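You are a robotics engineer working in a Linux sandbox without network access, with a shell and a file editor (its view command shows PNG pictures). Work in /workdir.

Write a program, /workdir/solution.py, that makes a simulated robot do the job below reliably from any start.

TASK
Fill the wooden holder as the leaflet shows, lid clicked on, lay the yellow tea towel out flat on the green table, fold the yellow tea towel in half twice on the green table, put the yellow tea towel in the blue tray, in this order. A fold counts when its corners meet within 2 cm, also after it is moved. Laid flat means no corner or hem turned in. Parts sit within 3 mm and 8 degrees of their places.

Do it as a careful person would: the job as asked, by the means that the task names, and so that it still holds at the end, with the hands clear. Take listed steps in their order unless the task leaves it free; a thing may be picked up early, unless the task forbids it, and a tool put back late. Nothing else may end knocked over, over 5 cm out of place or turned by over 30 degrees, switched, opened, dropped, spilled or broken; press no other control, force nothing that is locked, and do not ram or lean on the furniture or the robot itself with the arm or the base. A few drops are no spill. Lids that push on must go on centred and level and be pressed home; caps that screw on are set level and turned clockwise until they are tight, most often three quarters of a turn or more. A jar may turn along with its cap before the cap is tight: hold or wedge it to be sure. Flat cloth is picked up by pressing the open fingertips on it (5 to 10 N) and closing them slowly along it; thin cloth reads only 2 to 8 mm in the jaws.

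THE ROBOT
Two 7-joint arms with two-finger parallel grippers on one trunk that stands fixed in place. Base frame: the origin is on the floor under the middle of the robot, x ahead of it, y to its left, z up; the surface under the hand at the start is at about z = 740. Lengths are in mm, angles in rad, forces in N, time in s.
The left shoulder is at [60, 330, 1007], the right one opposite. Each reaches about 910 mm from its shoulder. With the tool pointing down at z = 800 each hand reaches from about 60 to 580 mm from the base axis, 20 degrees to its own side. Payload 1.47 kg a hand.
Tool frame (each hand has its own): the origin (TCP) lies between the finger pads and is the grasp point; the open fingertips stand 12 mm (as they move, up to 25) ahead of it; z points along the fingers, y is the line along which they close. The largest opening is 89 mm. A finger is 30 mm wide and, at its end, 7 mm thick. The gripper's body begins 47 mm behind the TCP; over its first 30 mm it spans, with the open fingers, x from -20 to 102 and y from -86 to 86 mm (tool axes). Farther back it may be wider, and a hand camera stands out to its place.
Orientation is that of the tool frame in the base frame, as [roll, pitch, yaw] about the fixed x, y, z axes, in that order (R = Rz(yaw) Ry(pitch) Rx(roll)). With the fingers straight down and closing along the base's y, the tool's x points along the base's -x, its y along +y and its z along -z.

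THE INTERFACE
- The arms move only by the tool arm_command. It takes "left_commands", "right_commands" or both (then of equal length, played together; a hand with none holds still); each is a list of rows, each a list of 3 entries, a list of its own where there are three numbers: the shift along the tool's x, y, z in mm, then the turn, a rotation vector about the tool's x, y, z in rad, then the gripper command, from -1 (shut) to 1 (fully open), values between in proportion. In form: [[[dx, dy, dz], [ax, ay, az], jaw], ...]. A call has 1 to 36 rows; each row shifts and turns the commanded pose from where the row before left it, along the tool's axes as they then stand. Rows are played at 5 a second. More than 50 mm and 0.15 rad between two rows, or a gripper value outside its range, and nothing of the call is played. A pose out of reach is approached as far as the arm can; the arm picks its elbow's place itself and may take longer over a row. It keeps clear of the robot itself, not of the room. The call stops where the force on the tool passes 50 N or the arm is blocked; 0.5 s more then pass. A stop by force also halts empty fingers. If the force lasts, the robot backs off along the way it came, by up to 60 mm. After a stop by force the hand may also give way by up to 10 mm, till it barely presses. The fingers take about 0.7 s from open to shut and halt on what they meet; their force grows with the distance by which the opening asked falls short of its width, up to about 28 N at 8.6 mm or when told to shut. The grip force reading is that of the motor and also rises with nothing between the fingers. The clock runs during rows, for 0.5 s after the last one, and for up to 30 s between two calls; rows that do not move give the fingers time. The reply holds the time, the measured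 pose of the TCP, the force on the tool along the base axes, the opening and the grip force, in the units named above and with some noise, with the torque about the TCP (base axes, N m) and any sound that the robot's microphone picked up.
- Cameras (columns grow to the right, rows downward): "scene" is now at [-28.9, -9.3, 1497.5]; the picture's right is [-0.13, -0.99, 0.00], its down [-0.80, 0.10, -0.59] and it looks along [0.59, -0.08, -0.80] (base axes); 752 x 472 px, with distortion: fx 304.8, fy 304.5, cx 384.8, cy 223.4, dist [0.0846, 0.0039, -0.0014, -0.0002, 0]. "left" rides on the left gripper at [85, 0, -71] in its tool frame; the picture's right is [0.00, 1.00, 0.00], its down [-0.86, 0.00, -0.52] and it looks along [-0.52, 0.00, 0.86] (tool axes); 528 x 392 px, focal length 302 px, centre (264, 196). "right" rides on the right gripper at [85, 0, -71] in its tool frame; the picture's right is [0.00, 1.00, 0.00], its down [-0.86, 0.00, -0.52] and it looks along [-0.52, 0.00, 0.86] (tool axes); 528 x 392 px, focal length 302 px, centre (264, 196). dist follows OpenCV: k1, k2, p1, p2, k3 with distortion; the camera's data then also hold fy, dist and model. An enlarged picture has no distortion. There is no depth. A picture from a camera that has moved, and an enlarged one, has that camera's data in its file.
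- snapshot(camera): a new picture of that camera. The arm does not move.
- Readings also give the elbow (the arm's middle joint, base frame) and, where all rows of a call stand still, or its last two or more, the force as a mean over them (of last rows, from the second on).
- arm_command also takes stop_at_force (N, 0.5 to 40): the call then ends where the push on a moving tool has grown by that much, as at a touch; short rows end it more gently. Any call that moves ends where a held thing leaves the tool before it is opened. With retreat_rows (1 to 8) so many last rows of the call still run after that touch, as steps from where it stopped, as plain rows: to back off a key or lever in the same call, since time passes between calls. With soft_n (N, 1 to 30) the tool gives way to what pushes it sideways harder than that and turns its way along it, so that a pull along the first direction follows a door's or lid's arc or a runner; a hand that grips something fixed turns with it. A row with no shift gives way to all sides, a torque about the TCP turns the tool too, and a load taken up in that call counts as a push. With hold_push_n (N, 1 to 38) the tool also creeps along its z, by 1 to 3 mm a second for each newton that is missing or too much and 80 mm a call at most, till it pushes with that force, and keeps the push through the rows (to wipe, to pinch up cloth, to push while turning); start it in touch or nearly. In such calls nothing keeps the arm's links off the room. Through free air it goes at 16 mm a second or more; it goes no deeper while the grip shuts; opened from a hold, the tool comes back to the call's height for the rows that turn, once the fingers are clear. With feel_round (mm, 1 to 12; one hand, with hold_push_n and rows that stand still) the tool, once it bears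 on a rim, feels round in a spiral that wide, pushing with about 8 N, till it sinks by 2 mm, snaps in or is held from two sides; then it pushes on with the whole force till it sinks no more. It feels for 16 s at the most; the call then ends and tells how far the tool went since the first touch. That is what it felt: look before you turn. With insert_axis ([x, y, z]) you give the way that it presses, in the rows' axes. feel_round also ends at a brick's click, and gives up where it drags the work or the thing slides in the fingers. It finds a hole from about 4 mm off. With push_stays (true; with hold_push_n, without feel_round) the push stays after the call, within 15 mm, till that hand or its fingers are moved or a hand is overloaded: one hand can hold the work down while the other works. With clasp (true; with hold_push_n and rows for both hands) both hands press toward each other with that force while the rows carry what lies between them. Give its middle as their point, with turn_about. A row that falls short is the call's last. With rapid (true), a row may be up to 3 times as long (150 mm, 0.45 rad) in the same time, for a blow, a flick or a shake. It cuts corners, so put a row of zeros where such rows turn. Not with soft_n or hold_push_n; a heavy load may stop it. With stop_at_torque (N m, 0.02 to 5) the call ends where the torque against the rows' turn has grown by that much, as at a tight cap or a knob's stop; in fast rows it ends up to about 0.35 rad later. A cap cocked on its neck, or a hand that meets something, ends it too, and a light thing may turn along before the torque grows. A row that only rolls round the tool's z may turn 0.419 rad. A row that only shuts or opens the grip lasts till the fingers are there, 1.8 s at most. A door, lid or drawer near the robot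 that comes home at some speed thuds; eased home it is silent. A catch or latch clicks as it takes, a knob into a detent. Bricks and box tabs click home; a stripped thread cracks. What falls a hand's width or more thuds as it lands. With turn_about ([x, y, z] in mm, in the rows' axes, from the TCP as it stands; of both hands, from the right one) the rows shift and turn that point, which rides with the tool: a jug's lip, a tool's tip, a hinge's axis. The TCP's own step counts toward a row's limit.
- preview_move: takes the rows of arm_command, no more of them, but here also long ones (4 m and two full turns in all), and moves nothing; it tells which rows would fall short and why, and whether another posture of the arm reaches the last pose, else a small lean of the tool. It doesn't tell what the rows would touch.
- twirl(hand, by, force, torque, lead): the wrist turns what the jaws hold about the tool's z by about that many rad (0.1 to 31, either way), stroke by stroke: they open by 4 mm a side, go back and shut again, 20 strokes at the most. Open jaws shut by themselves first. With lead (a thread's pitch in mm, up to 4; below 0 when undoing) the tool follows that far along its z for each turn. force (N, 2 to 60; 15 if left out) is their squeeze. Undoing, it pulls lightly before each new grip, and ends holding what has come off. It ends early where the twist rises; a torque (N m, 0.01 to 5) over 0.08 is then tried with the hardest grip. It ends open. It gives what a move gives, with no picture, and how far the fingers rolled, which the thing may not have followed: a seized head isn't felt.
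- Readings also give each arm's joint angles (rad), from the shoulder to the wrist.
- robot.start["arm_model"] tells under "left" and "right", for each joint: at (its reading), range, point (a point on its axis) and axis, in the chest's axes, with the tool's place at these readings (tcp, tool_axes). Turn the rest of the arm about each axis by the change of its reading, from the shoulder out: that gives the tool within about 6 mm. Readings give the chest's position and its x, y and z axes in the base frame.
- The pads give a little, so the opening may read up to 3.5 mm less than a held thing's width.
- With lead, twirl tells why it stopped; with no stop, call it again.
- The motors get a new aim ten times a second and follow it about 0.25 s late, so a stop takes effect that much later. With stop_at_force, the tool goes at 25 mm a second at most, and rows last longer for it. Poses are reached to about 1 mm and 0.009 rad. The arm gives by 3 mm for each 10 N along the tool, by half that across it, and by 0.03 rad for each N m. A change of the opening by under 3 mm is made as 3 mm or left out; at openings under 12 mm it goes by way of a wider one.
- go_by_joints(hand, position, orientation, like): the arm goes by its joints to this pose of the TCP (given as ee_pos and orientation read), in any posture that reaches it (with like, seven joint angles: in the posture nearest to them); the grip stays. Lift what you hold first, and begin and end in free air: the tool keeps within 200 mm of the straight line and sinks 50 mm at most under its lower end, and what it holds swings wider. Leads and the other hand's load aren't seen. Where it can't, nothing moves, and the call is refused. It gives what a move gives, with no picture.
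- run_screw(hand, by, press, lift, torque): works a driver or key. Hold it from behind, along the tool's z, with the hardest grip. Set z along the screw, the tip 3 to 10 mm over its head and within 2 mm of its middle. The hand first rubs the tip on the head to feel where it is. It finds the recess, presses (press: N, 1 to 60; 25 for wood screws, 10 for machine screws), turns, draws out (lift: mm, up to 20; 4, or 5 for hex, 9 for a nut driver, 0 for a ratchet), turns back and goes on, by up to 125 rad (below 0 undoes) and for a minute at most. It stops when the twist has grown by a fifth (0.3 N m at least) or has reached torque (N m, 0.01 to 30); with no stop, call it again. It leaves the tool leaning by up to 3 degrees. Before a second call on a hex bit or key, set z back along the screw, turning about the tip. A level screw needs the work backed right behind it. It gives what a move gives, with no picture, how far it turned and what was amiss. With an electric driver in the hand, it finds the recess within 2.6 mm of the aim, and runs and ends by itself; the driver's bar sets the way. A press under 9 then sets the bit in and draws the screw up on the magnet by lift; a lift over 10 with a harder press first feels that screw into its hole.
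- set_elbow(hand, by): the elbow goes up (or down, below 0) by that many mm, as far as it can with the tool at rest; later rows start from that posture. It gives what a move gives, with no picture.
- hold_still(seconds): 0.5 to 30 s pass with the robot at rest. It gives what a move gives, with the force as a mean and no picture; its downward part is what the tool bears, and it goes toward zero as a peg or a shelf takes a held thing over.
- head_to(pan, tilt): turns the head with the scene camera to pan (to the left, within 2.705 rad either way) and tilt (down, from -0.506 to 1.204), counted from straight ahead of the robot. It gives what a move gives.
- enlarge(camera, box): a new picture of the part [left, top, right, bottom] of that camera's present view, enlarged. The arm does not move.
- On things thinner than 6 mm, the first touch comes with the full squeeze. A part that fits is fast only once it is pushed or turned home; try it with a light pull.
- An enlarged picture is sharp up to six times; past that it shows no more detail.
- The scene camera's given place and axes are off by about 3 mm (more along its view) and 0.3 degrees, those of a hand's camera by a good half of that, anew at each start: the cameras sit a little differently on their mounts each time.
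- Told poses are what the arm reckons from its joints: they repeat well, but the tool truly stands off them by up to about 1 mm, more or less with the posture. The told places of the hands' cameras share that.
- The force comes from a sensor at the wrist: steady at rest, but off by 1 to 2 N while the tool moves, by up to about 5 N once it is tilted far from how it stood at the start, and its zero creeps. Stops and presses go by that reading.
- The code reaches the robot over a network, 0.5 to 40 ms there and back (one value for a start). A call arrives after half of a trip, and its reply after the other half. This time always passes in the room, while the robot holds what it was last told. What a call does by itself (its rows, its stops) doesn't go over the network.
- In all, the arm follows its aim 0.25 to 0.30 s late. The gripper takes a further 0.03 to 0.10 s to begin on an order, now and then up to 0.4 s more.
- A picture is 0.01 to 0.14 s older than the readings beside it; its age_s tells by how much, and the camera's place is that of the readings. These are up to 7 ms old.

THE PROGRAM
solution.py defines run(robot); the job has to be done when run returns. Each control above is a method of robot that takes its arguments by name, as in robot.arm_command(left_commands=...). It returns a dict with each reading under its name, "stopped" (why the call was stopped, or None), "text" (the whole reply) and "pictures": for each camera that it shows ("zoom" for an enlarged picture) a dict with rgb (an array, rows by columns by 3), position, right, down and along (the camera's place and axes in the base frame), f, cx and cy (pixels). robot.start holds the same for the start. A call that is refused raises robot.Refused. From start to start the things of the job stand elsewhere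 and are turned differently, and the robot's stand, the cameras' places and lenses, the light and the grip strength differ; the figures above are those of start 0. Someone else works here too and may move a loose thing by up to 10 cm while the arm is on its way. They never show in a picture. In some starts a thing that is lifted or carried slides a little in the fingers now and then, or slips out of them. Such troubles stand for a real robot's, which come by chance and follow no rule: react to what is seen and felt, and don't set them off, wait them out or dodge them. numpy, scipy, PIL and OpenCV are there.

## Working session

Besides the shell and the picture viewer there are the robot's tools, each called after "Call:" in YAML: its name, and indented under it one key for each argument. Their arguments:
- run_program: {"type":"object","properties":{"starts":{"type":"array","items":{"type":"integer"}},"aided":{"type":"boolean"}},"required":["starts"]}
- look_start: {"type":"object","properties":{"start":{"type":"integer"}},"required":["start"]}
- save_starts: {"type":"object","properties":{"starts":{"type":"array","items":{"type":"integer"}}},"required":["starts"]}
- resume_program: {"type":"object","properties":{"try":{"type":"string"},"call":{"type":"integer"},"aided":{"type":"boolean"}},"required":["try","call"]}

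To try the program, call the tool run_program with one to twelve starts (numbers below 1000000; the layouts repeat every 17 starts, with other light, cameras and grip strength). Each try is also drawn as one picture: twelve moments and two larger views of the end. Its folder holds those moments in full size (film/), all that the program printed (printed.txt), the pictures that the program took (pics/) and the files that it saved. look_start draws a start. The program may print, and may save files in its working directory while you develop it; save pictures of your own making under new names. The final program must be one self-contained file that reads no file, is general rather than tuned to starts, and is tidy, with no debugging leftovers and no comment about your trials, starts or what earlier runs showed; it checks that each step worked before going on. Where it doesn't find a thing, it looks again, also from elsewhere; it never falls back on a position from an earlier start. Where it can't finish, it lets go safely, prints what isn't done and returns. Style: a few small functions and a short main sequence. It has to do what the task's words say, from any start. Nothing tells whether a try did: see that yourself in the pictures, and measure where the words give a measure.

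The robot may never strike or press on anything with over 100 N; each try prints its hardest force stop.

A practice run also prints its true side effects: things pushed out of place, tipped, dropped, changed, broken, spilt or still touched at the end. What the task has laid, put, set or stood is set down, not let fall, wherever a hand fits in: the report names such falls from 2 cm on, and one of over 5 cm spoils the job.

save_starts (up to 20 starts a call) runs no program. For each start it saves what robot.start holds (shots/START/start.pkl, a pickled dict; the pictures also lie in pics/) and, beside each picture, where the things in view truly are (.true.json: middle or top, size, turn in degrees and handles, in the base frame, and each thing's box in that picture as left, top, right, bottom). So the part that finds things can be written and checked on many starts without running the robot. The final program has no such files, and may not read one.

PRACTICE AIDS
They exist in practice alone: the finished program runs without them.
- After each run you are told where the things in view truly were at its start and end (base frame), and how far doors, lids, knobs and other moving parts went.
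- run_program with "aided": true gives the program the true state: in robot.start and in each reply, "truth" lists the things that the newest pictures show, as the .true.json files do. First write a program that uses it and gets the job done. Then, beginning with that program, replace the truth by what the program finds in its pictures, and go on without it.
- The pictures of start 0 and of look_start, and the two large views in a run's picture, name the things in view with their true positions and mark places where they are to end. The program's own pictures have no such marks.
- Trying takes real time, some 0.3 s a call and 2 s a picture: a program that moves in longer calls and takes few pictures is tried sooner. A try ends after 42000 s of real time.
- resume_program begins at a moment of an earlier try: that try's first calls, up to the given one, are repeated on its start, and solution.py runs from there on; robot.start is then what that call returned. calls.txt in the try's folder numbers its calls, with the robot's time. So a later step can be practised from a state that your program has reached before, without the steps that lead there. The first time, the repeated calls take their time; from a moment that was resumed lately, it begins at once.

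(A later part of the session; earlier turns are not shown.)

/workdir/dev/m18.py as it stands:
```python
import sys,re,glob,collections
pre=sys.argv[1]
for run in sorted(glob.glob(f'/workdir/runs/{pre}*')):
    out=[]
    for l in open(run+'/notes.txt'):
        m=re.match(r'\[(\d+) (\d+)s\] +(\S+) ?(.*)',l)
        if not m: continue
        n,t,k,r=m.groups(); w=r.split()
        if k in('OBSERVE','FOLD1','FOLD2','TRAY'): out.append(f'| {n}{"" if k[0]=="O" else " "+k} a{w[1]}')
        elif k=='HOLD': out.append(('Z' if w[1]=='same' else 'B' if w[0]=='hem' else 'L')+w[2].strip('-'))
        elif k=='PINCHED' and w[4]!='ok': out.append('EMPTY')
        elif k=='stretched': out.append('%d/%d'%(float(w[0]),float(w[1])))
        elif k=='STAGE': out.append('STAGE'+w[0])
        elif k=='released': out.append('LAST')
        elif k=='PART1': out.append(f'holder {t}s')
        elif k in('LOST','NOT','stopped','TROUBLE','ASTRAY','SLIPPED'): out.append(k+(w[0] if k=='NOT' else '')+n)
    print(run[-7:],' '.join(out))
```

Call:
run_program:
  starts: [148,149,151,153,154,155,157,159,160,161,162,163]
  aided: true

```text
start 148: the program ran to its end; ended at 1388 s after 665 calls; force stops 0; side effects: none; picture: runs/085_start148/film.png
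truly, at the start (base frame, mm): wooden holder middle [622.0, 407.0, 769.0], turned -92.0 degrees; large pastry ring middle [601.0, 165.0, 748.0], turned -37.0 degrees; medium pastry ring middle [486.0, 443.0, 748.0], turned 132.0 degrees; small pastry ring middle [409.0, 252.0, 748.0], turned 3.0 degrees; tiny pastry ring middle [369.0, 382.0, 748.0], turned 63.0 degrees; round cake stamp middle [550.0, 249.0, 765.0], turned -3.0 degrees; square cake stamp middle [477.0, 322.0, 765.0], turned -129.0 degrees; triangular cake stamp middle [412.0, 483.0, 765.0], turned -152.0 degrees; oblong cake stamp middle [480.0, 149.0, 765.0], turned -132.0 degrees; dye pot middle [407.0, 105.0, 755.0], turned -101.0 degrees; dye pot lid middle [496.0, 236.0, 746.0], turned 88.0 degrees; yellow tea towel middle [550.0, -89.0, 760.0], its own corners [[467.0, -149.0, 741.0], [586.0, -192.0, 764.0], [685.0, -18.0, 747.0], [508.0, 11.0, 741.0]], 23% lying open; green table top [665.0, -50.0, 740.0], turned -90.0 degrees; tray top [630.0, -362.0, 744.0], turned -73.0 degrees
truly, at the end (base frame, mm): wooden holder middle [622.0, 407.0, 769.0], turned -92.0 degrees; large pastry ring middle [624.0, 485.0, 766.0], turned -5.0 degrees; medium pastry ring middle [624.0, 485.0, 776.0], turned 133.0 degrees; small pastry ring middle [625.0, 485.0, 786.0], turned 30.0 degrees; tiny pastry ring middle [625.0, 486.0, 796.0], turned 70.0 degrees; round cake stamp middle [598.0, 426.0, 775.0], turned -7.0 degrees; square cake stamp middle [647.0, 424.0, 775.0], turned -92.0 degrees; triangular cake stamp middle [592.0, 371.0, 775.0], turned 148.0 degrees; oblong cake stamp middle [645.0, 372.0, 775.0], turned -92.0 degrees; dye pot middle [618.0, 321.0, 765.0], turned -70.0 degrees; dye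 pot lid middle [618.0, 321.0, 781.0], turned 99.0 degrees; yellow tea towel middle [516.0, -91.0, 759.0], its own corners [[408.0, -121.0, 741.0], [486.0, -94.0, 766.0], [515.0, -67.0, 741.0], [571.0, -83.0, 742.0]], 21% lying open; green table top [665.0, -50.0, 740.0], turned -90.0 degrees; tray top [649.0, -398.0, 744.0], turned -78.0 degrees
Stopped, as the towel does not lie flat. Not done: lay the towel out flat, fold it once, fold it again, put it in the tray

start 149: the program ran to its end; ended at 908 s after 497 calls; force stops 0; side effects: none; picture: runs/085_start149/film.png
truly, at the start (base frame, mm): wooden holder middle [575.0, 172.0, 769.0], turned -92.0 degrees; large pastry ring middle [336.0, 275.0, 748.0], turned 72.0 degrees; medium pastry ring middle [525.0, 387.0, 748.0], turned -121.0 degrees; small pastry ring middle [417.0, 167.0, 748.0], turned -6.0 degrees; tiny pastry ring middle [307.0, 21.0, 748.0], turned -160.0 degrees; round cake stamp middle [404.0, 232.0, 765.0], turned 107.0 degrees; square cake stamp middle [472.0, 242.0, 765.0], turned 146.0 degrees; triangular cake stamp middle [478.0, 134.0, 765.0], turned 110.0 degrees; oblong cake stamp middle [453.0, 80.0, 765.0], turned -33.0 degrees; dye pot middle [354.0, 393.0, 755.0], turned -160.0 degrees; dye pot lid middle [445.0, 350.0, 746.0], turned 121.0 degrees; yellow tea towel middle [535.0, -128.0, 759.0], its own corners [[452.0, -205.0, 741.0], [564.0, -243.0, 741.0], [671.0, -49.0, 743.0], [504.0, 4.0, 741.0]], 30% lying open; green table top [615.0, -100.0, 740.0], turned -90.0 degrees; tray top [546.0, -438.0, 744.0], turned -91.0 degrees; holder leaflet middle [789.0, 198.0, 873.0], turned -76.0 degrees
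truly, at the end (base frame, mm): wooden holder middle [575.0, 172.0, 769.0], turned -91.0 degrees; large pastry ring middle [576.0, 250.0, 766.0], turned 73.0 degrees; medium pastry ring middle [577.0, 250.0, 776.0], turned -136.0 degrees; small pastry ring middle [576.0, 250.0, 786.0], turned 8.0 degrees; tiny pastry ring middle [577.0, 250.0, 796.0], turned -118.0 degrees; round cake stamp middle [551.0, 191.0, 775.0], turned 122.0 degrees; square cake stamp middle [600.0, 189.0, 775.0], turned 179.0 degrees; triangular cake stamp middle [545.0, 135.0, 775.0], turned 149.0 degrees; oblong cake stamp middle [599.0, 138.0, 775.0], turned -91.0 degrees; dye pot middle [572.0, 86.0, 765.0], turned -173.0 degrees; dye pot lid middle [572.0, 86.0, 781.0], turned 118.0 degrees; yellow tea towel middle [554.0, -436.0, 748.0], its own corners [[445.0, -360.0, 746.0], [444.0, -363.0, 748.0], [447.0, -364.0, 750.0], [443.0, -362.0, 745.0]], 26% lying open; green table top [615.0, -100.0, 740.0], turned -90.0 degrees; tray top [546.0, -438.0, 744.0], turned -91.0 degrees; blue tray middle [546.0, -438.0, 752.0], turned -91.0 degrees
The holder is filled, and the towel lies folded in the tray.

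start 151: the program ran to its end; ended at 1411 s after 679 calls; force stops 0; side effects: none; picture: runs/085_start151/film.png
truly, at the start (base frame, mm): wooden holder middle [713.0, 298.0, 769.0], turned -91.0 degrees; large pastry ring middle [534.0, 19.0, 748.0], turned 66.0 degrees; medium pastry ring middle [472.0, 445.0, 748.0], turned -121.0 degrees; small pastry ring middle [754.0, 126.0, 748.0], turned -61.0 degrees; tiny pastry ring middle [621.0, 388.0, 748.0], turned 37.0 degrees; round cake stamp middle [639.0, 120.0, 765.0], turned 88.0 degrees; square cake stamp middle [488.0, 200.0, 765.0], turned 26.0 degrees; triangular cake stamp middle [587.0, 239.0, 765.0], turned -53.0 degrees; oblong cake stamp middle [620.0, 330.0, 765.0], turned 1.0 degrees; dye pot middle [554.0, 428.0, 755.0], turned -98.0 degrees; dye pot lid middle [503.0, 299.0, 746.0], turned -118.0 degrees; yellow tea towel middle [612.0, -102.0, 760.0], its own corners [[526.0, -167.0, 741.0], [644.0, -206.0, 770.0], [747.0, -32.0, 741.0], [569.0, 29.0, 741.0]], 29% lying open; green table top [765.0, -100.0, 740.0], turned -90.0 degrees; tray top [626.0, -548.0, 744.0], turned -93.0 degrees
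truly, at the end (base frame, mm): wooden holder middle [712.0, 298.0, 769.0], turned -90.0 degrees; large pastry ring middle [712.0, 376.0, 766.0], turned 104.0 degrees; medium pastry ring middle [711.0, 377.0, 776.0], turned -132.0 degrees; small pastry ring middle [711.0, 376.0, 786.0], turned -9.0 degrees; tiny pastry ring middle [712.0, 377.0, 796.0], turned 36.0 degrees; round cake stamp middle [686.0, 317.0, 775.0], turned 108.0 degrees; square cake stamp middle [737.0, 317.0, 775.0], turned 1.0 degrees; triangular cake stamp middle [689.0, 265.0, 775.0], turned -90.0 degrees; oblong cake stamp middle [737.0, 265.0, 775.0], turned -89.0 degrees; dye pot middle [711.0, 212.0, 765.0], turned -100.0 degrees; dye pot lid middle [711.0, 212.0, 781.0], turned -114.0 degrees; yellow tea towel middle [593.0, -135.0, 746.0], its own corners [[462.0, -276.0, 773.0], [536.0, -225.0, 741.0], [805.0, -2.0, 741.0], [515.0, 82.0, 741.0]], 62% lying open; green table top [765.0, -100.0, 740.0], turned -90.0 degrees; tray top [626.0, -548.0, 744.0], turned -93.0 degrees; blue tray middle [626.0, -548.0, 752.0], turned -93.0 degrees
Stopped, as the towel does not lie flat. Not done: lay the towel out flat, fold it once, fold it again, put it in the tray

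start 153: the program ran to its end; ended at 1412 s after 635 calls; force stops 0; side effects: none; picture: runs/085_start153/film.png
truly, at the start (base frame, mm): wooden holder middle [677.0, 350.0, 769.0], turned 92.0 degrees; large pastry ring middle [560.0, 301.0, 748.0], turned 103.0 degrees; medium pastry ring middle [438.0, 254.0, 748.0], turned -90.0 degrees; small pastry ring middle [553.0, 500.0, 748.0], turned -46.0 degrees; tiny pastry ring middle [488.0, 334.0, 748.0], turned 146.0 degrees; round cake stamp middle [470.0, 419.0, 765.0], turned -35.0 degrees; square cake stamp middle [625.0, 127.0, 765.0], turned 79.0 degrees; triangular cake stamp middle [478.0, 477.0, 765.0], turned 80.0 degrees; oblong cake stamp middle [435.0, 347.0, 765.0], turned 64.0 degrees; dye pot middle [578.0, 381.0, 755.0], turned -71.0 degrees; dye pot lid middle [553.0, 166.0, 746.0], turned 74.0 degrees; yellow tea towel middle [661.0, -109.0, 762.0], its own corners [[556.0, -128.0, 741.0], [653.0, -205.0, 741.0], [801.0, -85.0, 741.0], [674.0, 2.0, 766.0]], 20% lying open; green table top [715.0, -50.0, 740.0], turned -90.0 degrees; tray top [600.0, -458.0, 744.0], turned -82.0 degrees
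truly, at the end (base frame, mm): wooden holder middle [676.0, 350.0, 769.0], turned 91.0 degrees; large pastry ring middle [678.0, 272.0, 766.0], turned 107.0 degrees; medium pastry ring middle [678.0, 273.0, 776.0], turned -84.0 degrees; small pastry ring middle [678.0, 272.0, 786.0], turned -70.0 degrees; tiny pastry ring middle [677.0, 273.0, 796.0], turned 140.0 degrees; round cake stamp middle [702.0, 332.0, 775.0], turned -46.0 degrees; square cake stamp middle [652.0, 332.0, 775.0], turned 91.0 degrees; triangular cake stamp middle [698.0, 386.0, 775.0], turned 91.0 degrees; oblong cake stamp middle [651.0, 385.0, 775.0], turned 91.0 degrees; dye pot middle [675.0, 437.0, 765.0], turned -75.0 degrees; dye pot lid middle [675.0, 437.0, 781.0], turned 93.0 degrees; yellow tea towel middle [642.0, -16.0, 745.0], its own corners [[506.0, 195.0, 741.0], [795.0, 162.0, 741.0], [658.0, -115.0, 741.0], [471.0, -137.0, 752.0]], 72% lying open; green table top [715.0, -50.0, 740.0], turned -90.0 degrees; tray top [600.0, -458.0, 744.0], turned -82.0 degrees; blue tray middle [600.0, -458.0, 752.0], turned -82.0 degrees
Stopped, as the towel does not lie flat. Not done: lay the towel out flat, fold it once, fold it again, put it in the tray

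start 154: the program ran to its end; ended at 1366 s after 648 calls; force stops 0; side effects: none; picture: runs/085_start154/film.png
truly, at the start (base frame, mm): wooden holder middle [656.0, 262.0, 769.0], turned -85.0 degrees; large pastry ring middle [509.0, 341.0, 748.0], turned -175.0 degrees; medium pastry ring middle [394.0, 537.0, 748.0], turned 17.0 degrees; small pastry ring middle [486.0, 130.0, 748.0], turned 95.0 degrees; tiny pastry ring middle [547.0, 470.0, 748.0], turned 55.0 degrees; round cake stamp middle [461.0, 425.0, 765.0], turned 66.0 degrees; square cake stamp middle [559.0, 185.0, 765.0], turned 27.0 degrees; triangular cake stamp middle [427.0, 334.0, 765.0], turned -67.0 degrees; oblong cake stamp middle [418.0, 231.0, 765.0], turned 119.0 degrees; dye pot middle [356.0, 446.0, 755.0], turned 173.0 degrees; dye pot lid middle [505.0, 551.0, 746.0], turned 38.0 degrees; yellow tea towel middle [574.0, -36.0, 758.0], its own corners [[475.0, -41.0, 741.0], [525.0, -146.0, 755.0], [757.0, 0.0, 741.0], [674.0, 132.0, 743.0]], 32% lying open; green table top [665.0, 0.0, 740.0], turned -90.0 degrees; tray top [617.0, -296.0, 744.0], turned -106.0 degrees; blue tray middle [617.0, -296.0, 752.0], turned -106.0 degrees; holder leaflet middle [851.0, 327.0, 873.0], turned -85.0 degrees
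truly, at the end (base frame, mm): wooden holder middle [655.0, 261.0, 769.0], turned -84.0 degrees; large pastry ring middle [647.0, 339.0, 766.0], turned -175.0 degrees; medium pastry ring middle [648.0, 338.0, 776.0], turned -7.0 degrees; small pastry ring middle [647.0, 339.0, 786.0], turned 121.0 degrees; tiny pastry ring middle [648.0, 338.0, 796.0], turned 38.0 degrees; round cake stamp middle [628.0, 276.0, 775.0], turned 61.0 degrees; square cake stamp middle [679.0, 281.0, 775.0], turned 5.0 degrees; triangular cake stamp middle [637.0, 225.0, 775.0], turned -84.0 degrees; oblong cake stamp middle [684.0, 229.0, 775.0], turned 95.0 degrees; dye pot middle [663.0, 174.0, 765.0], turned 154.0 degrees; dye pot lid middle [663.0, 174.0, 781.0], turned 17.0 degrees; yellow tea towel middle [536.0, -20.0, 743.0], its own corners [[646.0, 142.0, 778.0], [777.0, -129.0, 741.0], [330.0, -192.0, 741.0], [308.0, 119.0, 741.0]], 90% lying open; green table top [665.0, 0.0, 740.0], turned -90.0 degrees; tray top [517.0, -303.0, 744.0], turned -89.0 degrees; blue tray middle [517.0, -303.0, 752.0], turned -89.0 degrees
Stopped, as the towel does not lie flat. Not done: lay the towel out flat, fold it once, fold it again, put it in the tray

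start 155: the program ran to its end; ended at 1384 s after 664 calls; force stops 0; side effects: none; picture: runs/085_start155/film.png
truly, at the start (base frame, mm): wooden holder middle [687.0, 314.0, 769.0], turned -99.0 degrees; large pastry ring middle [475.0, 295.0, 748.0], turned 10.0 degrees; medium pastry ring middle [542.0, 523.0, 748.0], turned 18.0 degrees; small pastry ring middle [546.0, 115.0, 748.0], turned -160.0 degrees; tiny pastry ring middle [547.0, 214.0, 748.0], turned 79.0 degrees; round cake stamp middle [638.0, 472.0, 765.0], turned 109.0 degrees; square cake stamp middle [575.0, 409.0, 765.0], turned -58.0 degrees; triangular cake stamp middle [462.0, 562.0, 765.0], turned -26.0 degrees; oblong cake stamp middle [518.0, 374.0, 765.0], turned -89.0 degrees; dye pot middle [405.0, 73.0, 755.0], turned 179.0 degrees; dye pot lid middle [450.0, 388.0, 746.0], turned -165.0 degrees; yellow tea towel middle [530.0, -25.0, 760.0], its own corners [[450.0, -92.0, 741.0], [601.0, -119.0, 745.0], [663.0, 38.0, 741.0], [505.0, 100.0, 741.0]], 25% lying open; green table top [715.0, 0.0, 740.0], turned -90.0 degrees; tray top [595.0, -363.0, 744.0], turned -114.0 degrees; blue tray middle [595.0, -363.0, 752.0], turned -114.0 degrees
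truly, at the end (base frame, mm): wooden holder middle [687.0, 314.0, 769.0], turned -99.0 degrees; large pastry ring middle [699.0, 391.0, 766.0], turned 43.0 degrees; medium pastry ring middle [698.0, 392.0, 776.0], turned 1.0 degrees; small pastry ring middle [699.0, 391.0, 786.0], turned -55.0 degrees; tiny pastry ring middle [699.0, 391.0, 796.0], turned 98.0 degrees; round cake stamp middle [665.0, 336.0, 775.0], turned 81.0 degrees; square cake stamp middle [714.0, 328.0, 775.0], turned -99.0 degrees; triangular cake stamp middle [660.0, 284.0, 775.0], turned -98.0 degrees; oblong cake stamp middle [707.0, 276.0, 775.0], turned -99.0 degrees; dye pot middle [672.0, 228.0, 765.0], turned -153.0 degrees; dye pot lid middle [672.0, 228.0, 781.0], turned 178.0 degrees; yellow tea towel middle [642.0, -35.0, 741.0], its own corners [[439.0, 146.0, 741.0], [403.0, -166.0, 746.0], [790.0, -209.0, 743.0], [819.0, 95.0, 756.0]], 93% lying open; green table top [715.0, 0.0, 740.0], turned -90.0 degrees; tray top [569.0, -400.0, 744.0], turned -108.0 degrees; blue tray middle [569.0, -400.0, 752.0], turned -108.0 degrees
Stopped, as the towel does not lie flat. Not done: lay the towel out flat, fold it once, fold it again, put it in the tray

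start 157: the program ran to its end; ended at 1415 s after 655 calls; force stops 0; side effects: none; picture: runs/085_start157/film.png
truly, at the start (base frame, mm): wooden holder middle [765.0, 327.0, 769.0], turned -92.0 degrees; large pastry ring middle [594.0, 322.0, 748.0], turned -74.0 degrees; medium pastry ring middle [524.0, 179.0, 748.0], turned -94.0 degrees; small pastry ring middle [561.0, 510.0, 748.0], turned 23.0 degrees; tiny pastry ring middle [485.0, 248.0, 748.0], turned 26.0 degrees; round cake stamp middle [583.0, 433.0, 765.0], turned 172.0 degrees; square cake stamp middle [667.0, 309.0, 765.0], turned -38.0 degrees; triangular cake stamp middle [490.0, 520.0, 765.0], turned 100.0 degrees; oblong cake stamp middle [728.0, 510.0, 765.0], turned -168.0 degrees; dye pot middle [591.0, 163.0, 755.0], turned 86.0 degrees; dye pot lid middle [473.0, 441.0, 746.0], turned 11.0 degrees; yellow tea towel middle [622.0, -19.0, 759.0], its own corners [[523.0, -48.0, 741.0], [606.0, -118.0, 741.0], [767.0, 27.0, 741.0], [594.0, 87.0, 741.0]], 26% lying open; green table top [765.0, 0.0, 740.0], turned -90.0 degrees; tray top [620.0, -292.0, 744.0], turned -108.0 degrees
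truly, at the end (base frame, mm): wooden holder middle [764.0, 327.0, 769.0], turned -92.0 degrees; large pastry ring middle [767.0, 405.0, 766.0], turned -67.0 degrees; medium pastry ring middle [767.0, 406.0, 776.0], turned -72.0 degrees; small pastry ring middle [767.0, 405.0, 786.0], turned 10.0 degrees; tiny pastry ring middle [767.0, 405.0, 796.0], turned 42.0 degrees; round cake stamp middle [740.0, 346.0, 775.0], turned 158.0 degrees; square cake stamp middle [791.0, 344.0, 775.0], turned -2.0 degrees; triangular cake stamp middle [735.0, 298.0, 775.0], turned 28.0 degrees; oblong cake stamp middle [788.0, 292.0, 775.0], turned 86.0 degrees; dye pot middle [760.0, 240.0, 765.0], turned 101.0 degrees; dye pot lid middle [760.0, 240.0, 781.0], turned -6.0 degrees; yellow tea towel middle [713.0, -34.0, 742.0], its own corners [[513.0, 156.0, 741.0], [470.0, -157.0, 741.0], [860.0, -208.0, 747.0], [897.0, 89.0, 760.0]], 93% lying open; green table top [765.0, 0.0, 740.0], turned -90.0 degrees; tray top [600.0, -326.0, 744.0], turned -102.0 degrees
Stopped, as the towel does not lie flat. Not done: lay the towel out flat, fold it once, fold it again, put it in the tray

start 159: the program ran to its end; ended at 1373 s after 652 calls; force stops 0; side effects: none; picture: runs/085_start159/film.png
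truly, at the start (base frame, mm): wooden holder middle [591.0, 251.0, 769.0], turned 79.0 degrees; large pastry ring middle [430.0, 303.0, 748.0], turned -78.0 degrees; medium pastry ring middle [523.0, 474.0, 748.0], turned -172.0 degrees; small pastry ring middle [358.0, 222.0, 748.0], turned -178.0 degrees; tiny pastry ring middle [348.0, 100.0, 748.0], turned 161.0 degrees; round cake stamp middle [417.0, 371.0, 765.0], turned -101.0 degrees; square cake stamp middle [365.0, 152.0, 765.0], turned -107.0 degrees; triangular cake stamp middle [339.0, 298.0, 765.0], turned -110.0 degrees; oblong cake stamp middle [417.0, 153.0, 765.0], turned -70.0 degrees; dye pot middle [321.0, 424.0, 755.0], turned -70.0 degrees; dye pot lid middle [290.0, 217.0, 746.0], turned 85.0 degrees; yellow tea towel middle [443.0, -94.0, 760.0], its own corners [[332.0, -105.0, 741.0], [401.0, -201.0, 741.0], [599.0, -102.0, 741.0], [473.0, 30.0, 741.0]], 29% lying open; green table top [615.0, -50.0, 740.0], turned -90.0 degrees; tray top [600.0, -350.0, 744.0], turned -115.0 degrees; blue tray middle [600.0, -350.0, 752.0], turned -115.0 degrees
truly, at the end (base frame, mm): wooden holder middle [590.0, 252.0, 769.0], turned 79.0 degrees; large pastry ring middle [574.0, 176.0, 766.0], turned -62.0 degrees; medium pastry ring middle [574.0, 176.0, 776.0], turned 153.0 degrees; small pastry ring middle [574.0, 176.0, 786.0], turned -176.0 degrees; tiny pastry ring middle [574.0, 175.0, 796.0], turned -138.0 degrees; round cake stamp middle [610.0, 230.0, 775.0], turned -119.0 degrees; square cake stamp middle [562.0, 240.0, 775.0], turned -101.0 degrees; triangular cake stamp middle [624.0, 276.0, 775.0], turned -161.0 degrees; oblong cake stamp middle [573.0, 290.0, 775.0], turned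 -101.0 degrees; dye pot middle [606.0, 337.0, 765.0], turned -103.0 degrees; dye pot lid middle [606.0, 337.0, 781.0], turned 100.0 degrees; yellow tea towel middle [478.0, -36.0, 751.0], its own corners [[462.0, 121.0, 741.0], [407.0, 45.0, 746.0], [410.0, -94.0, 748.0], [495.0, 50.0, 741.0]], 28% lying open; green table top [615.0, -50.0, 740.0], turned -90.0 degrees; tray top [574.0, -385.0, 744.0], turned -109.0 degrees; blue tray middle [574.0, -385.0, 752.0], turned -109.0 degrees
Stopped, as the towel does not lie flat. Not done: lay the towel out flat, fold it once, fold it again, put it in the tray

start 160: the program ran to its end; ended at 1397 s after 688 calls; force stops 0; side effects: none; picture: runs/085_start160/film.png
truly, at the start (base frame, mm): wooden holder middle [655.0, 288.0, 769.0], turned -87.0 degrees; large pastry ring middle [518.0, 339.0, 748.0], turned -12.0 degrees; medium pastry ring middle [620.0, 485.0, 748.0], turned -125.0 degrees; small pastry ring middle [537.0, 260.0, 748.0], turned 1.0 degrees; tiny pastry ring middle [466.0, 82.0, 748.0], turned -48.0 degrees; round cake stamp middle [461.0, 535.0, 765.0], turned 40.0 degrees; square cake stamp middle [398.0, 301.0, 765.0], turned 178.0 degrees; triangular cake stamp middle [429.0, 451.0, 765.0], turned 13.0 degrees; oblong cake stamp middle [399.0, 365.0, 765.0], turned 41.0 degrees; dye pot middle [366.0, 153.0, 755.0], turned 34.0 degrees; dye pot lid middle [506.0, 171.0, 746.0], turned -120.0 degrees; yellow tea towel middle [587.0, -55.0, 759.0], its own corners [[485.0, -65.0, 741.0], [556.0, -154.0, 770.0], [728.0, -47.0, 741.0], [652.0, 78.0, 741.0]], 26% lying open; green table top [665.0, 0.0, 740.0], turned -90.0 degrees; tray top [534.0, -362.0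, 744.0], turned -99.0 degrees; blue tray middle [534.0, -362.0, 752.0], turned -99.0 degrees
truly, at the end (base frame, mm): wooden holder middle [655.0, 288.0, 769.0], turned -87.0 degrees; large pastry ring middle [651.0, 367.0, 766.0], turned -9.0 degrees; medium pastry ring middle [651.0, 366.0, 776.0], turned -137.0 degrees; small pastry ring middle [651.0, 367.0, 786.0], turned 14.0 degrees; tiny pastry ring middle [651.0, 366.0, 796.0], turned -12.0 degrees; round cake stamp middle [629.0, 305.0, 775.0], turned 17.0 degrees; square cake stamp middle [679.0, 308.0, 775.0], turned -177.0 degrees; triangular cake stamp middle [629.0, 256.0, 775.0], turned 33.0 degrees; oblong cake stamp middle [682.0, 256.0, 775.0], turned 93.0 degrees; dye pot middle [659.0, 202.0, 765.0], turned 67.0 degrees; dye pot lid middle [659.0, 202.0, 781.0], turned -100.0 degrees; yellow tea towel middle [525.0, -60.0, 746.0], its own corners [[652.0, 42.0, 745.0], [392.0, 47.0, 746.0], [601.0, -255.0, 754.0], [679.0, 37.0, 741.0]], 49% lying open; green table top [665.0, 0.0, 740.0], turned -90.0 degrees; tray top [531.0, -369.0, 744.0], turned -100.0 degrees; blue tray middle [531.0, -369.0, 752.0], turned -100.0 degrees
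Stopped, as the towel does not lie flat. Not done: lay the towel out flat, fold it once, fold it again, put it in the tray

start 161: the program ran to its end; ended at 1356 s after 685 calls; force stops 0; side effects: none; picture: runs/085_start161/film.png
truly, at the start (base frame, mm): wooden holder middle [565.0, 370.0, 769.0], turned -90.0 degrees; large pastry ring middle [379.0, 270.0, 748.0], turned 50.0 degrees; medium pastry ring middle [356.0, 401.0, 748.0], turned -91.0 degrees; small pastry ring middle [365.0, 555.0, 748.0], turned -169.0 degrees; tiny pastry ring middle [476.0, 176.0, 748.0], turned 175.0 degrees; round cake stamp middle [469.0, 481.0, 765.0], turned 125.0 degrees; square cake stamp middle [653.0, 382.0, 765.0], turned 33.0 degrees; triangular cake stamp middle [412.0, 473.0, 765.0], turned 47.0 degrees; oblong cake stamp middle [474.0, 260.0, 765.0], turned 93.0 degrees; dye pot middle [347.0, 135.0, 755.0], turned 138.0 degrees; dye pot lid middle [292.0, 378.0, 746.0], turned -77.0 degrees; yellow tea towel middle [497.0, 26.0, 760.0], its own corners [[402.0, -21.0, 741.0], [492.0, -75.0, 741.0], [636.0, 60.0, 741.0], [470.0, 130.0, 741.0]], 26% lying open; green table top [615.0, 0.0, 740.0], turned -90.0 degrees; tray top [496.0, -304.0, 744.0], turned -82.0 degrees; blue tray middle [496.0, -304.0, 752.0], turned -82.0 degrees; holder leaflet middle [818.0, 354.0, 873.0], turned -83.0 degrees
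truly, at the end (base frame, mm): wooden holder middle [565.0, 370.0, 769.0], turned -90.0 degrees; large pastry ring middle [564.0, 448.0, 766.0], turned 72.0 degrees; medium pastry ring middle [564.0, 448.0, 776.0], turned -90.0 degrees; small pastry ring middle [565.0, 448.0, 786.0], turned 168.0 degrees; tiny pastry ring middle [565.0, 449.0, 796.0], turned -133.0 degrees; round cake stamp middle [540.0, 388.0, 775.0], turned 104.0 degrees; square cake stamp middle [589.0, 389.0, 775.0], turned 1.0 degrees; triangular cake stamp middle [536.0, 340.0, 775.0], turned 30.0 degrees; oblong cake stamp middle [590.0, 336.0, 775.0], turned 90.0 degrees; dye pot middle [565.0, 284.0, 765.0], turned 171.0 degrees; dye pot lid middle [565.0, 284.0, 781.0], turned -89.0 degrees; yellow tea towel middle [509.0, -72.0, 748.0], its own corners [[415.0, 41.0, 747.0], [540.0, 34.0, 741.0], [507.0, 47.0, 741.0], [435.0, 62.0, 741.0]], 31% lying open; green table top [615.0, 0.0, 740.0], turned -90.0 degrees; tray top [496.0, -304.0, 744.0], turned -82.0 degrees; blue tray middle [496.0, -304.0, 752.0], turned -82.0 degrees
Stopped, as the towel does not lie flat. Not done: lay the towel out flat, fold it once, fold it again, put it in the tray

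start 162: the program ran to its end; ended at 797 s after 440 calls; force stops 0; side effects: none; picture: runs/085_start162/film.png
truly, at the start (base frame, mm): wooden holder middle [761.0, 284.0, 769.0], turned -91.0 degrees; large pastry ring middle [627.0, 208.0, 748.0], turned -57.0 degrees; medium pastry ring middle [519.0, 405.0, 748.0], turned 91.0 degrees; small pastry ring middle [566.0, 86.0, 748.0], turned 103.0 degrees; tiny pastry ring middle [548.0, 252.0, 748.0], turned 161.0 degrees; round cake stamp middle [507.0, 479.0, 765.0], turned -123.0 degrees; square cake stamp middle [448.0, 356.0, 765.0], turned 57.0 degrees; triangular cake stamp middle [667.0, 336.0, 765.0], turned -136.0 degrees; oblong cake stamp middle [586.0, 393.0, 765.0], turned 99.0 degrees; dye pot middle [662.0, 474.0, 755.0], turned -25.0 degrees; dye pot lid middle [487.0, 265.0, 746.0], turned -109.0 degrees; yellow tea towel middle [717.0, -80.0, 760.0], its own corners [[635.0, -123.0, 741.0], [722.0, -200.0, 752.0], [864.0, -25.0, 741.0], [720.0, 72.0, 741.0]], 28% lying open; green table top [765.0, -50.0, 740.0], turned -90.0 degrees; tray top [605.0, -466.0, 744.0], turned -91.0 degrees
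truly, at the end (base frame, mm): wooden holder middle [761.0, 284.0, 769.0], turned -91.0 degrees; large pastry ring middle [762.0, 362.0, 766.0], turned -43.0 degrees; medium pastry ring middle [762.0, 362.0, 776.0], turned 83.0 degrees; small pastry ring middle [762.0, 362.0, 786.0], turned 130.0 degrees; tiny pastry ring middle [763.0, 362.0, 796.0], turned 172.0 degrees; round cake stamp middle [736.0, 302.0, 775.0], turned -143.0 degrees; square cake stamp middle [787.0, 302.0, 775.0], turned 89.0 degrees; triangular cake stamp middle [738.0, 251.0, 775.0], turned -91.0 degrees; oblong cake stamp middle [785.0, 251.0, 775.0], turned 89.0 degrees; dye pot middle [758.0, 198.0, 765.0], turned -38.0 degrees; dye pot lid middle [758.0, 198.0, 781.0], turned -102.0 degrees; yellow tea towel middle [612.0, -461.0, 748.0], its own corners [[499.0, -387.0, 747.0], [500.0, -393.0, 749.0], [501.0, -393.0, 753.0], [498.0, -392.0, 745.0]], 26% lying open; green table top [765.0, -50.0, 740.0], turned -90.0 degrees; tray top [605.0, -466.0, 744.0], turned -91.0 degrees; blue tray middle [605.0, -466.0, 752.0], turned -91.0 degrees
The holder is filled, and the towel lies folded in the tray.

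start 163: the program ran to its end; ended at 658 s after 384 calls; force stops 0; side effects: none; picture: runs/085_start163/film.png
truly, at the start (base frame, mm): wooden holder middle [767.0, 304.0, 769.0], turned -89.0 degrees; large pastry ring middle [685.0, 87.0, 748.0], turned -65.0 degrees; medium pastry ring middle [553.0, 75.0, 748.0], turned 56.0 degrees; small pastry ring middle [632.0, 283.0, 748.0], turned -10.0 degrees; tiny pastry ring middle [460.0, 15.0, 748.0], turned -58.0 degrees; round cake stamp middle [613.0, 360.0, 765.0], turned -69.0 degrees; square cake stamp middle [530.0, 313.0, 765.0], turned 70.0 degrees; triangular cake stamp middle [458.0, 381.0, 765.0], turned 121.0 degrees; oblong cake stamp middle [526.0, 242.0, 765.0], turned -163.0 degrees; dye pot middle [459.0, 300.0, 755.0], turned -99.0 degrees; dye pot lid middle [606.0, 428.0, 746.0], turned 73.0 degrees; yellow tea towel middle [652.0, -126.0, 760.0], its own corners [[578.0, -207.0, 741.0], [672.0, -240.0, 741.0], [771.0, -30.0, 741.0], [622.0, 39.0, 741.0]], 30% lying open; green table top [765.0, -100.0, 740.0], turned -90.0 degrees; tray top [668.0, -534.0, 744.0], turned -95.0 degrees; blue tray middle [668.0, -534.0, 752.0], turned -95.0 degrees
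truly, at the end (base frame, mm): wooden holder middle [766.0, 304.0, 769.0], turned -88.0 degrees; large pastry ring middle [764.0, 382.0, 766.0], turned -5.0 degrees; medium pastry ring middle [764.0, 382.0, 776.0], turned 87.0 degrees; small pastry ring middle [764.0, 381.0, 786.0], turned -1.0 degrees; tiny pastry ring middle [764.0, 382.0, 796.0], turned -16.0 degrees; round cake stamp middle [742.0, 321.0, 775.0], turned -71.0 degrees; square cake stamp middle [791.0, 322.0, 775.0], turned 91.0 degrees; triangular cake stamp middle [739.0, 265.0, 775.0], turned 151.0 degrees; oblong cake stamp middle [792.0, 270.0, 775.0], turned -89.0 degrees; dye pot middle [768.0, 217.0, 765.0], turned -93.0 degrees; dye pot lid middle [768.0, 217.0, 781.0], turned 65.0 degrees; yellow tea towel middle [683.0, -531.0, 748.0], its own corners [[578.0, -450.0, 745.0], [580.0, -453.0, 753.0], [578.0, -450.0, 748.0], [577.0, -447.0, 747.0]], 26% lying open; green table top [765.0, -100.0, 740.0], turned -90.0 degrees; tray top [668.0, -534.0, 744.0], turned -95.0 degrees
The holder is filled, and the towel lies folded in the tray.
```

```bash
cd /workdir; python3 dev/m18.py 085 | cut -c1-900; tail -qn1 runs/085_*/printed.txt
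```

```text
tart148 holder 251s | 205 a36 L 258/105 | 231 a51 | 238 a51 Bl 217/155 | 258 a48 L EMPTY | 269 a49 L 308/275 | 294 a112 Zl 182/390 | 314 a92 Zl 268/280 | 332 a116 Zr 247/425 | 350 a128 Blr 253/425 | 368 a134 Br 220/425 | 387 a135 Blr 259/425 LAST | 408 a110 | 422 a145 STAGE1 | 449 a78 | 451 a78 Br 260/465 | 469 a142 Blr 257/425 LAST | 490 a109 | 504 a144 STAGE1 | 531 a77 | 533 a77 Bl 258/300 | 551 a73 L EMPTY | 562 a75 L 306/155 | 587 a48 B 177/325 LOST599 | 610 a26 L | 623 a23 L | 637 a20 L | 651 a22 L | 665 a30 TROUBLE665
tart149 holder 260s | 222 a44 L 259/215 | 247 a76 Bl 218/315 | 267 a96 Bl 222/265 | 287 a105 Zlr 226/410 | 305 a120 Zl 262/260 | 325 a112 Zlr 229/465 | 344 a139 Blr 264/430 | 363 a136 Blr 258/430 LAST | 384 a115 | 398 a147 STAGE1 | 425 FOLD1 a74 STAGE2 | 459 FOLD2 a37 STAGE3 | 494 TRAY a39
tart151 holder 260s | 215 a43 L 211/225 | 240 a80 Bl 252/280 | 260 a101 Zl 207/465 | 280 a111 Zl 233/355 | 300 a105 Zl EMPTY | 316 a106 Z 225/455 | 336 a125 Blr 255/465 | 356 a136 Blr 256/440 LAST | 377 a104 | 391 a145 STAGE1 | 418 FOLD1 a74 STAGE2 | 473 FOLD2 a37 | 475 a37 Blr EMPTY | 491 a37 L LOST504 ASTRAY506 | 514 a20 L | 527 a31 L EMPTY | 548 a31 L 210/140 | 574 a47 L 212/160 | 599 a59 B 152/385 | 619 a83 Bl 157/450 | 639 a102 Bl 167/415 | 659 a110 Zl 227/300 | 679 a92 TROUBLE679
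tart153 holder 259s | 211 a32 L 327/155 | 237 a65 Bl 216/300 | 257 a63 Z 243/460 | 277 a101 B 262/235 | 297 a95 Bl 275/265 | 317 a108 Zlr 232/465 | 336 a113 Zl 267/310 | 356 a120 Bl 266/275 | 376 a121 Bl 258/265 | 396 a111 Zl 252/425 | 415 a118 Zl 228/275 | 435 a111 Zlr EMPTY | 451 a109 L 424/200 | 476 a85 Br 196/425 | 495 a99 Bl 256/260 | 515 a112 Zl 246/460 | 535 a116 Blr 225/410 | 554 a120 Zl 271/310 | 575 a110 B 273/265 | 595 a116 Zl 196/465 | 614 a103 Z 265/290 | 634 a112 TROUBLE634
tart154 SLIPPED44 holder 259s | 217 a46 L NOTDOWN220 | 224 a46 | 231 a49 L 264/250 | 255 a72 Br 192/420 | 275 a101 Bl 260/290 | 293 a116 Zlr 215/435 | 313 a108 Zl 261/295 | 331 a119 Zlr 218/440 | 351 a131 Blr 258/425 | 371 a131 Blr 258/425 LAST | 392 a110 | 406 a136 | 420 a131 Blr 254/430 | 440 a131 Blr 255/420 LAST | 461 a111 | 475 a143 | 489 a137 Bl 264/410 | 507 a134 Blr 255/435 LAST | 528 a109 | 542 a147 | 556 a145 Zl 219/340 | 574 a107 Zlr 219/425 | 594 a132 Blr 264/420 | 613 a133 Blr 258/450 LAST | 634 a111 | 648 a133 TROUBLE648
tart155 holder 262s | 216 a37 L 394/230 | 239 a87 Bl 214/435 | 259 a131 Blr 264/420 LAST | 280 a109 | 294 a146 STAGE1 | 321 FOLD1 a74 STAGE2 | 355 FOLD2 a37 STAGE3 | 390 TRAY a37 | 392 a37 L | 406 a39 L 182/190 | 432 a62 Br 225/170 | 452 a48 | 459 a48 L 274/230 | 484 a90 Br 245/260 | 504 a99 Zlr 241/465 | 524 a118 Br 199/425 | 544 a106 Bl 260/285 | 564 a106 B 261/275 | 584 a113 Zl 231/450 | 604 a116 Zl 274/330 | 624 a113 Zlr 250/425 | 644 a139 Blr 255/420 | 664 a136 TROUBLE664
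tart157 SLIPPED34 ASTRAY219 holder 281s | 226 a36 L 314/175 | 250 a58 | 257 a59 L 206/230 | 282 a60 Br 158/425 | 302 a93 Zl 201/315 | 322 a84 Zl ASTRAY328 NOTDOWN328 | 334 a84 L 374/245 | 358 a75 Br 266/290 | 378 a66 L 235/465 | 404 a94 Br 257/280 | 424 a110 L 355/255 | 447 a115 Bl 261/295 | 465 a114 Zl 231/465 | 485 a132 Br 253/425 | 505 a132 Bl 275/420 | 525 a133 Br 255/410 | 545 a133 Blr 263/420 LAST | 566 a109 | 580 a141 Blr 258/425 | 600 a133 Blr 250/410 LAST | 621 a109 | 635 a141 Blr 250/420 | 655 a133 TROUBLE655
tart159 holder 269s | 219 a42 L 272/160 | 242 a55 | 249 a64 L 424/250 | 272 a110 Bl 260/315 | 291 a116 Zlr 214/465 | 311 a118 Zl 262/290 | 329 a120 Zl 237/425 | 349 a142 Blr 262/425 | 369 a136 Blr 262/425 LAST | 390 a116 | 404 a147 STAGE1 | 431 a75 | 433 a75 Bl 268/175 | 451 a63 Blr 260/230 | 469 a80 Blr 259/410 | 489 a136 Bl 264/415 | 509 a136 Blr 261/420 LAST | 530 a116 | 544 a147 STAGE1 | 571 FOLD1 a74 STAGE2 | 605 FOLD2 a37 | 607 a37 Blr 174/215 | 627 a46 L 260/170 | 652 a43 TROUBLE652
tart160 holder 293s | 245 a40 L EMPTY | 266 a47 L 325/245 | 291 a105 Zl 166/445 | 311 a87 Zl 262/280 | 330 a110 Zlr 225/420 | 350 a140 Blr 262/425 | 370 a136 Blr 256/420 LAST | 391 a111 | 405 a147 STAGE1 | 432 FOLD1 a74 STAGE2 ASTRAY453 LOST453 | 461 FOLD1 a68 | 463 a68 Zl 220/240 | 483 a70 Zl 178/340 | 503 a69 Zlr 232/420 | 523 a137 Blr 262/425 | 543 a137 Blr 258/410 LAST | 564 a111 | 578 a147 STAGE1 | 605 FOLD1 a73 STAGE2 ASTRAY626 LOST626 | 634 FOLD1 a68 | 636 a68 Zl 220/220 | 656 a67 Bl NOTDOWN662 | 668 a68 Bl 187/285 | 688 a71 TROUBLE688
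tart161 SLIPPED34 holder 254s | 217 a38 L 306/205 | 241 a65 Bl 241/225 | 259 a94 Zlr 213/465 | 279 a110 Zl 259/320 | 297 a121 Zlr 228/430 | 317 a135 Blr 259/420 | 335 a132 Blr 262/445 LAST | 356 a118 | 370 a141 Blr 260/430 | 388 a130 Blr 261/440 LAST | 409 a118 | 423 a145 STAGE1 | 450 FOLD1 a73 STAGE2 | 484 FOLD2 a37 | 486 a37 Blr 175/305 | 506 a60 L EMPTY | 527 a60 L 329/305 | 550 a87 Br 255/405 | 568 a128 Blr 262/415 LAST | 589 a112 | 603 a144 STAGE1 | 630 FOLD1 a74 STAGE2 | 664 FOLD2 a37 | 666 a37 Blr 174/215 | 685 a47 TROUBLE685
tart162 ASTRAY200 holder 266s | 207 a43 L 465/265 | 231 a85 L NOTDOWN240 | 248 a82 L 260/385 | 273 a124 Blr 261/440 | 293 a133 Blr 254/425 LAST | 314 a110 | 328 a146 STAGE1 | 355 FOLD1 a75 STAGE2 | 403 FOLD2 a37 STAGE3 | 437 TRAY a38
tart163 holder 261s | 204 a44 L 443/265 | 229 a93 Bl 194/405 | 249 a130 Blr 256/415 LAST | 270 a110 | 284 a146 STAGE1 | 311 FOLD1 a73 STAGE2 | 345 FOLD2 a37 STAGE3 | 381 TRAY a38
Stopped, as the towel does not lie flat. Not done: lay the towel out flat, fold it once, fold it again, put it in the tray
The holder is filled, and the towel lies folded in the tray.
Stopped, as the towel does not lie flat. Not done: lay the towel out flat, fold it once, fold it again, put it in the tray
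Stopped, as the towel does not lie flat. Not done: lay the towel out flat, fold it once, fold it again, put it in the tray
Stopped, as the towel does not lie flat. Not done: lay the towel out flat, fold it once, fold it again, put it in the tray
Stopped, as the towel does not lie flat. Not done: lay the towel out flat, fold it once, fold it again, put it in the tray
Stopped, as the towel does not lie flat. Not done: lay the towel out flat, fold it once, fold it again, put it in the tray
Stopped, as the towel does not lie flat. Not done: lay the towel out flat, fold it once, fold it again, put it in the tray
Stopped, as the towel does not lie flat. Not done: lay the towel out flat, fold it once, fold it again, put it in the tray
Stopped, as the towel does not lie flat. Not done: lay the towel out flat, fold it once, fold it again, put it in the tray
The holder is filled, and the towel lies folded in the tray.
The holder is filled, and the towel lies folded in the tray.
```

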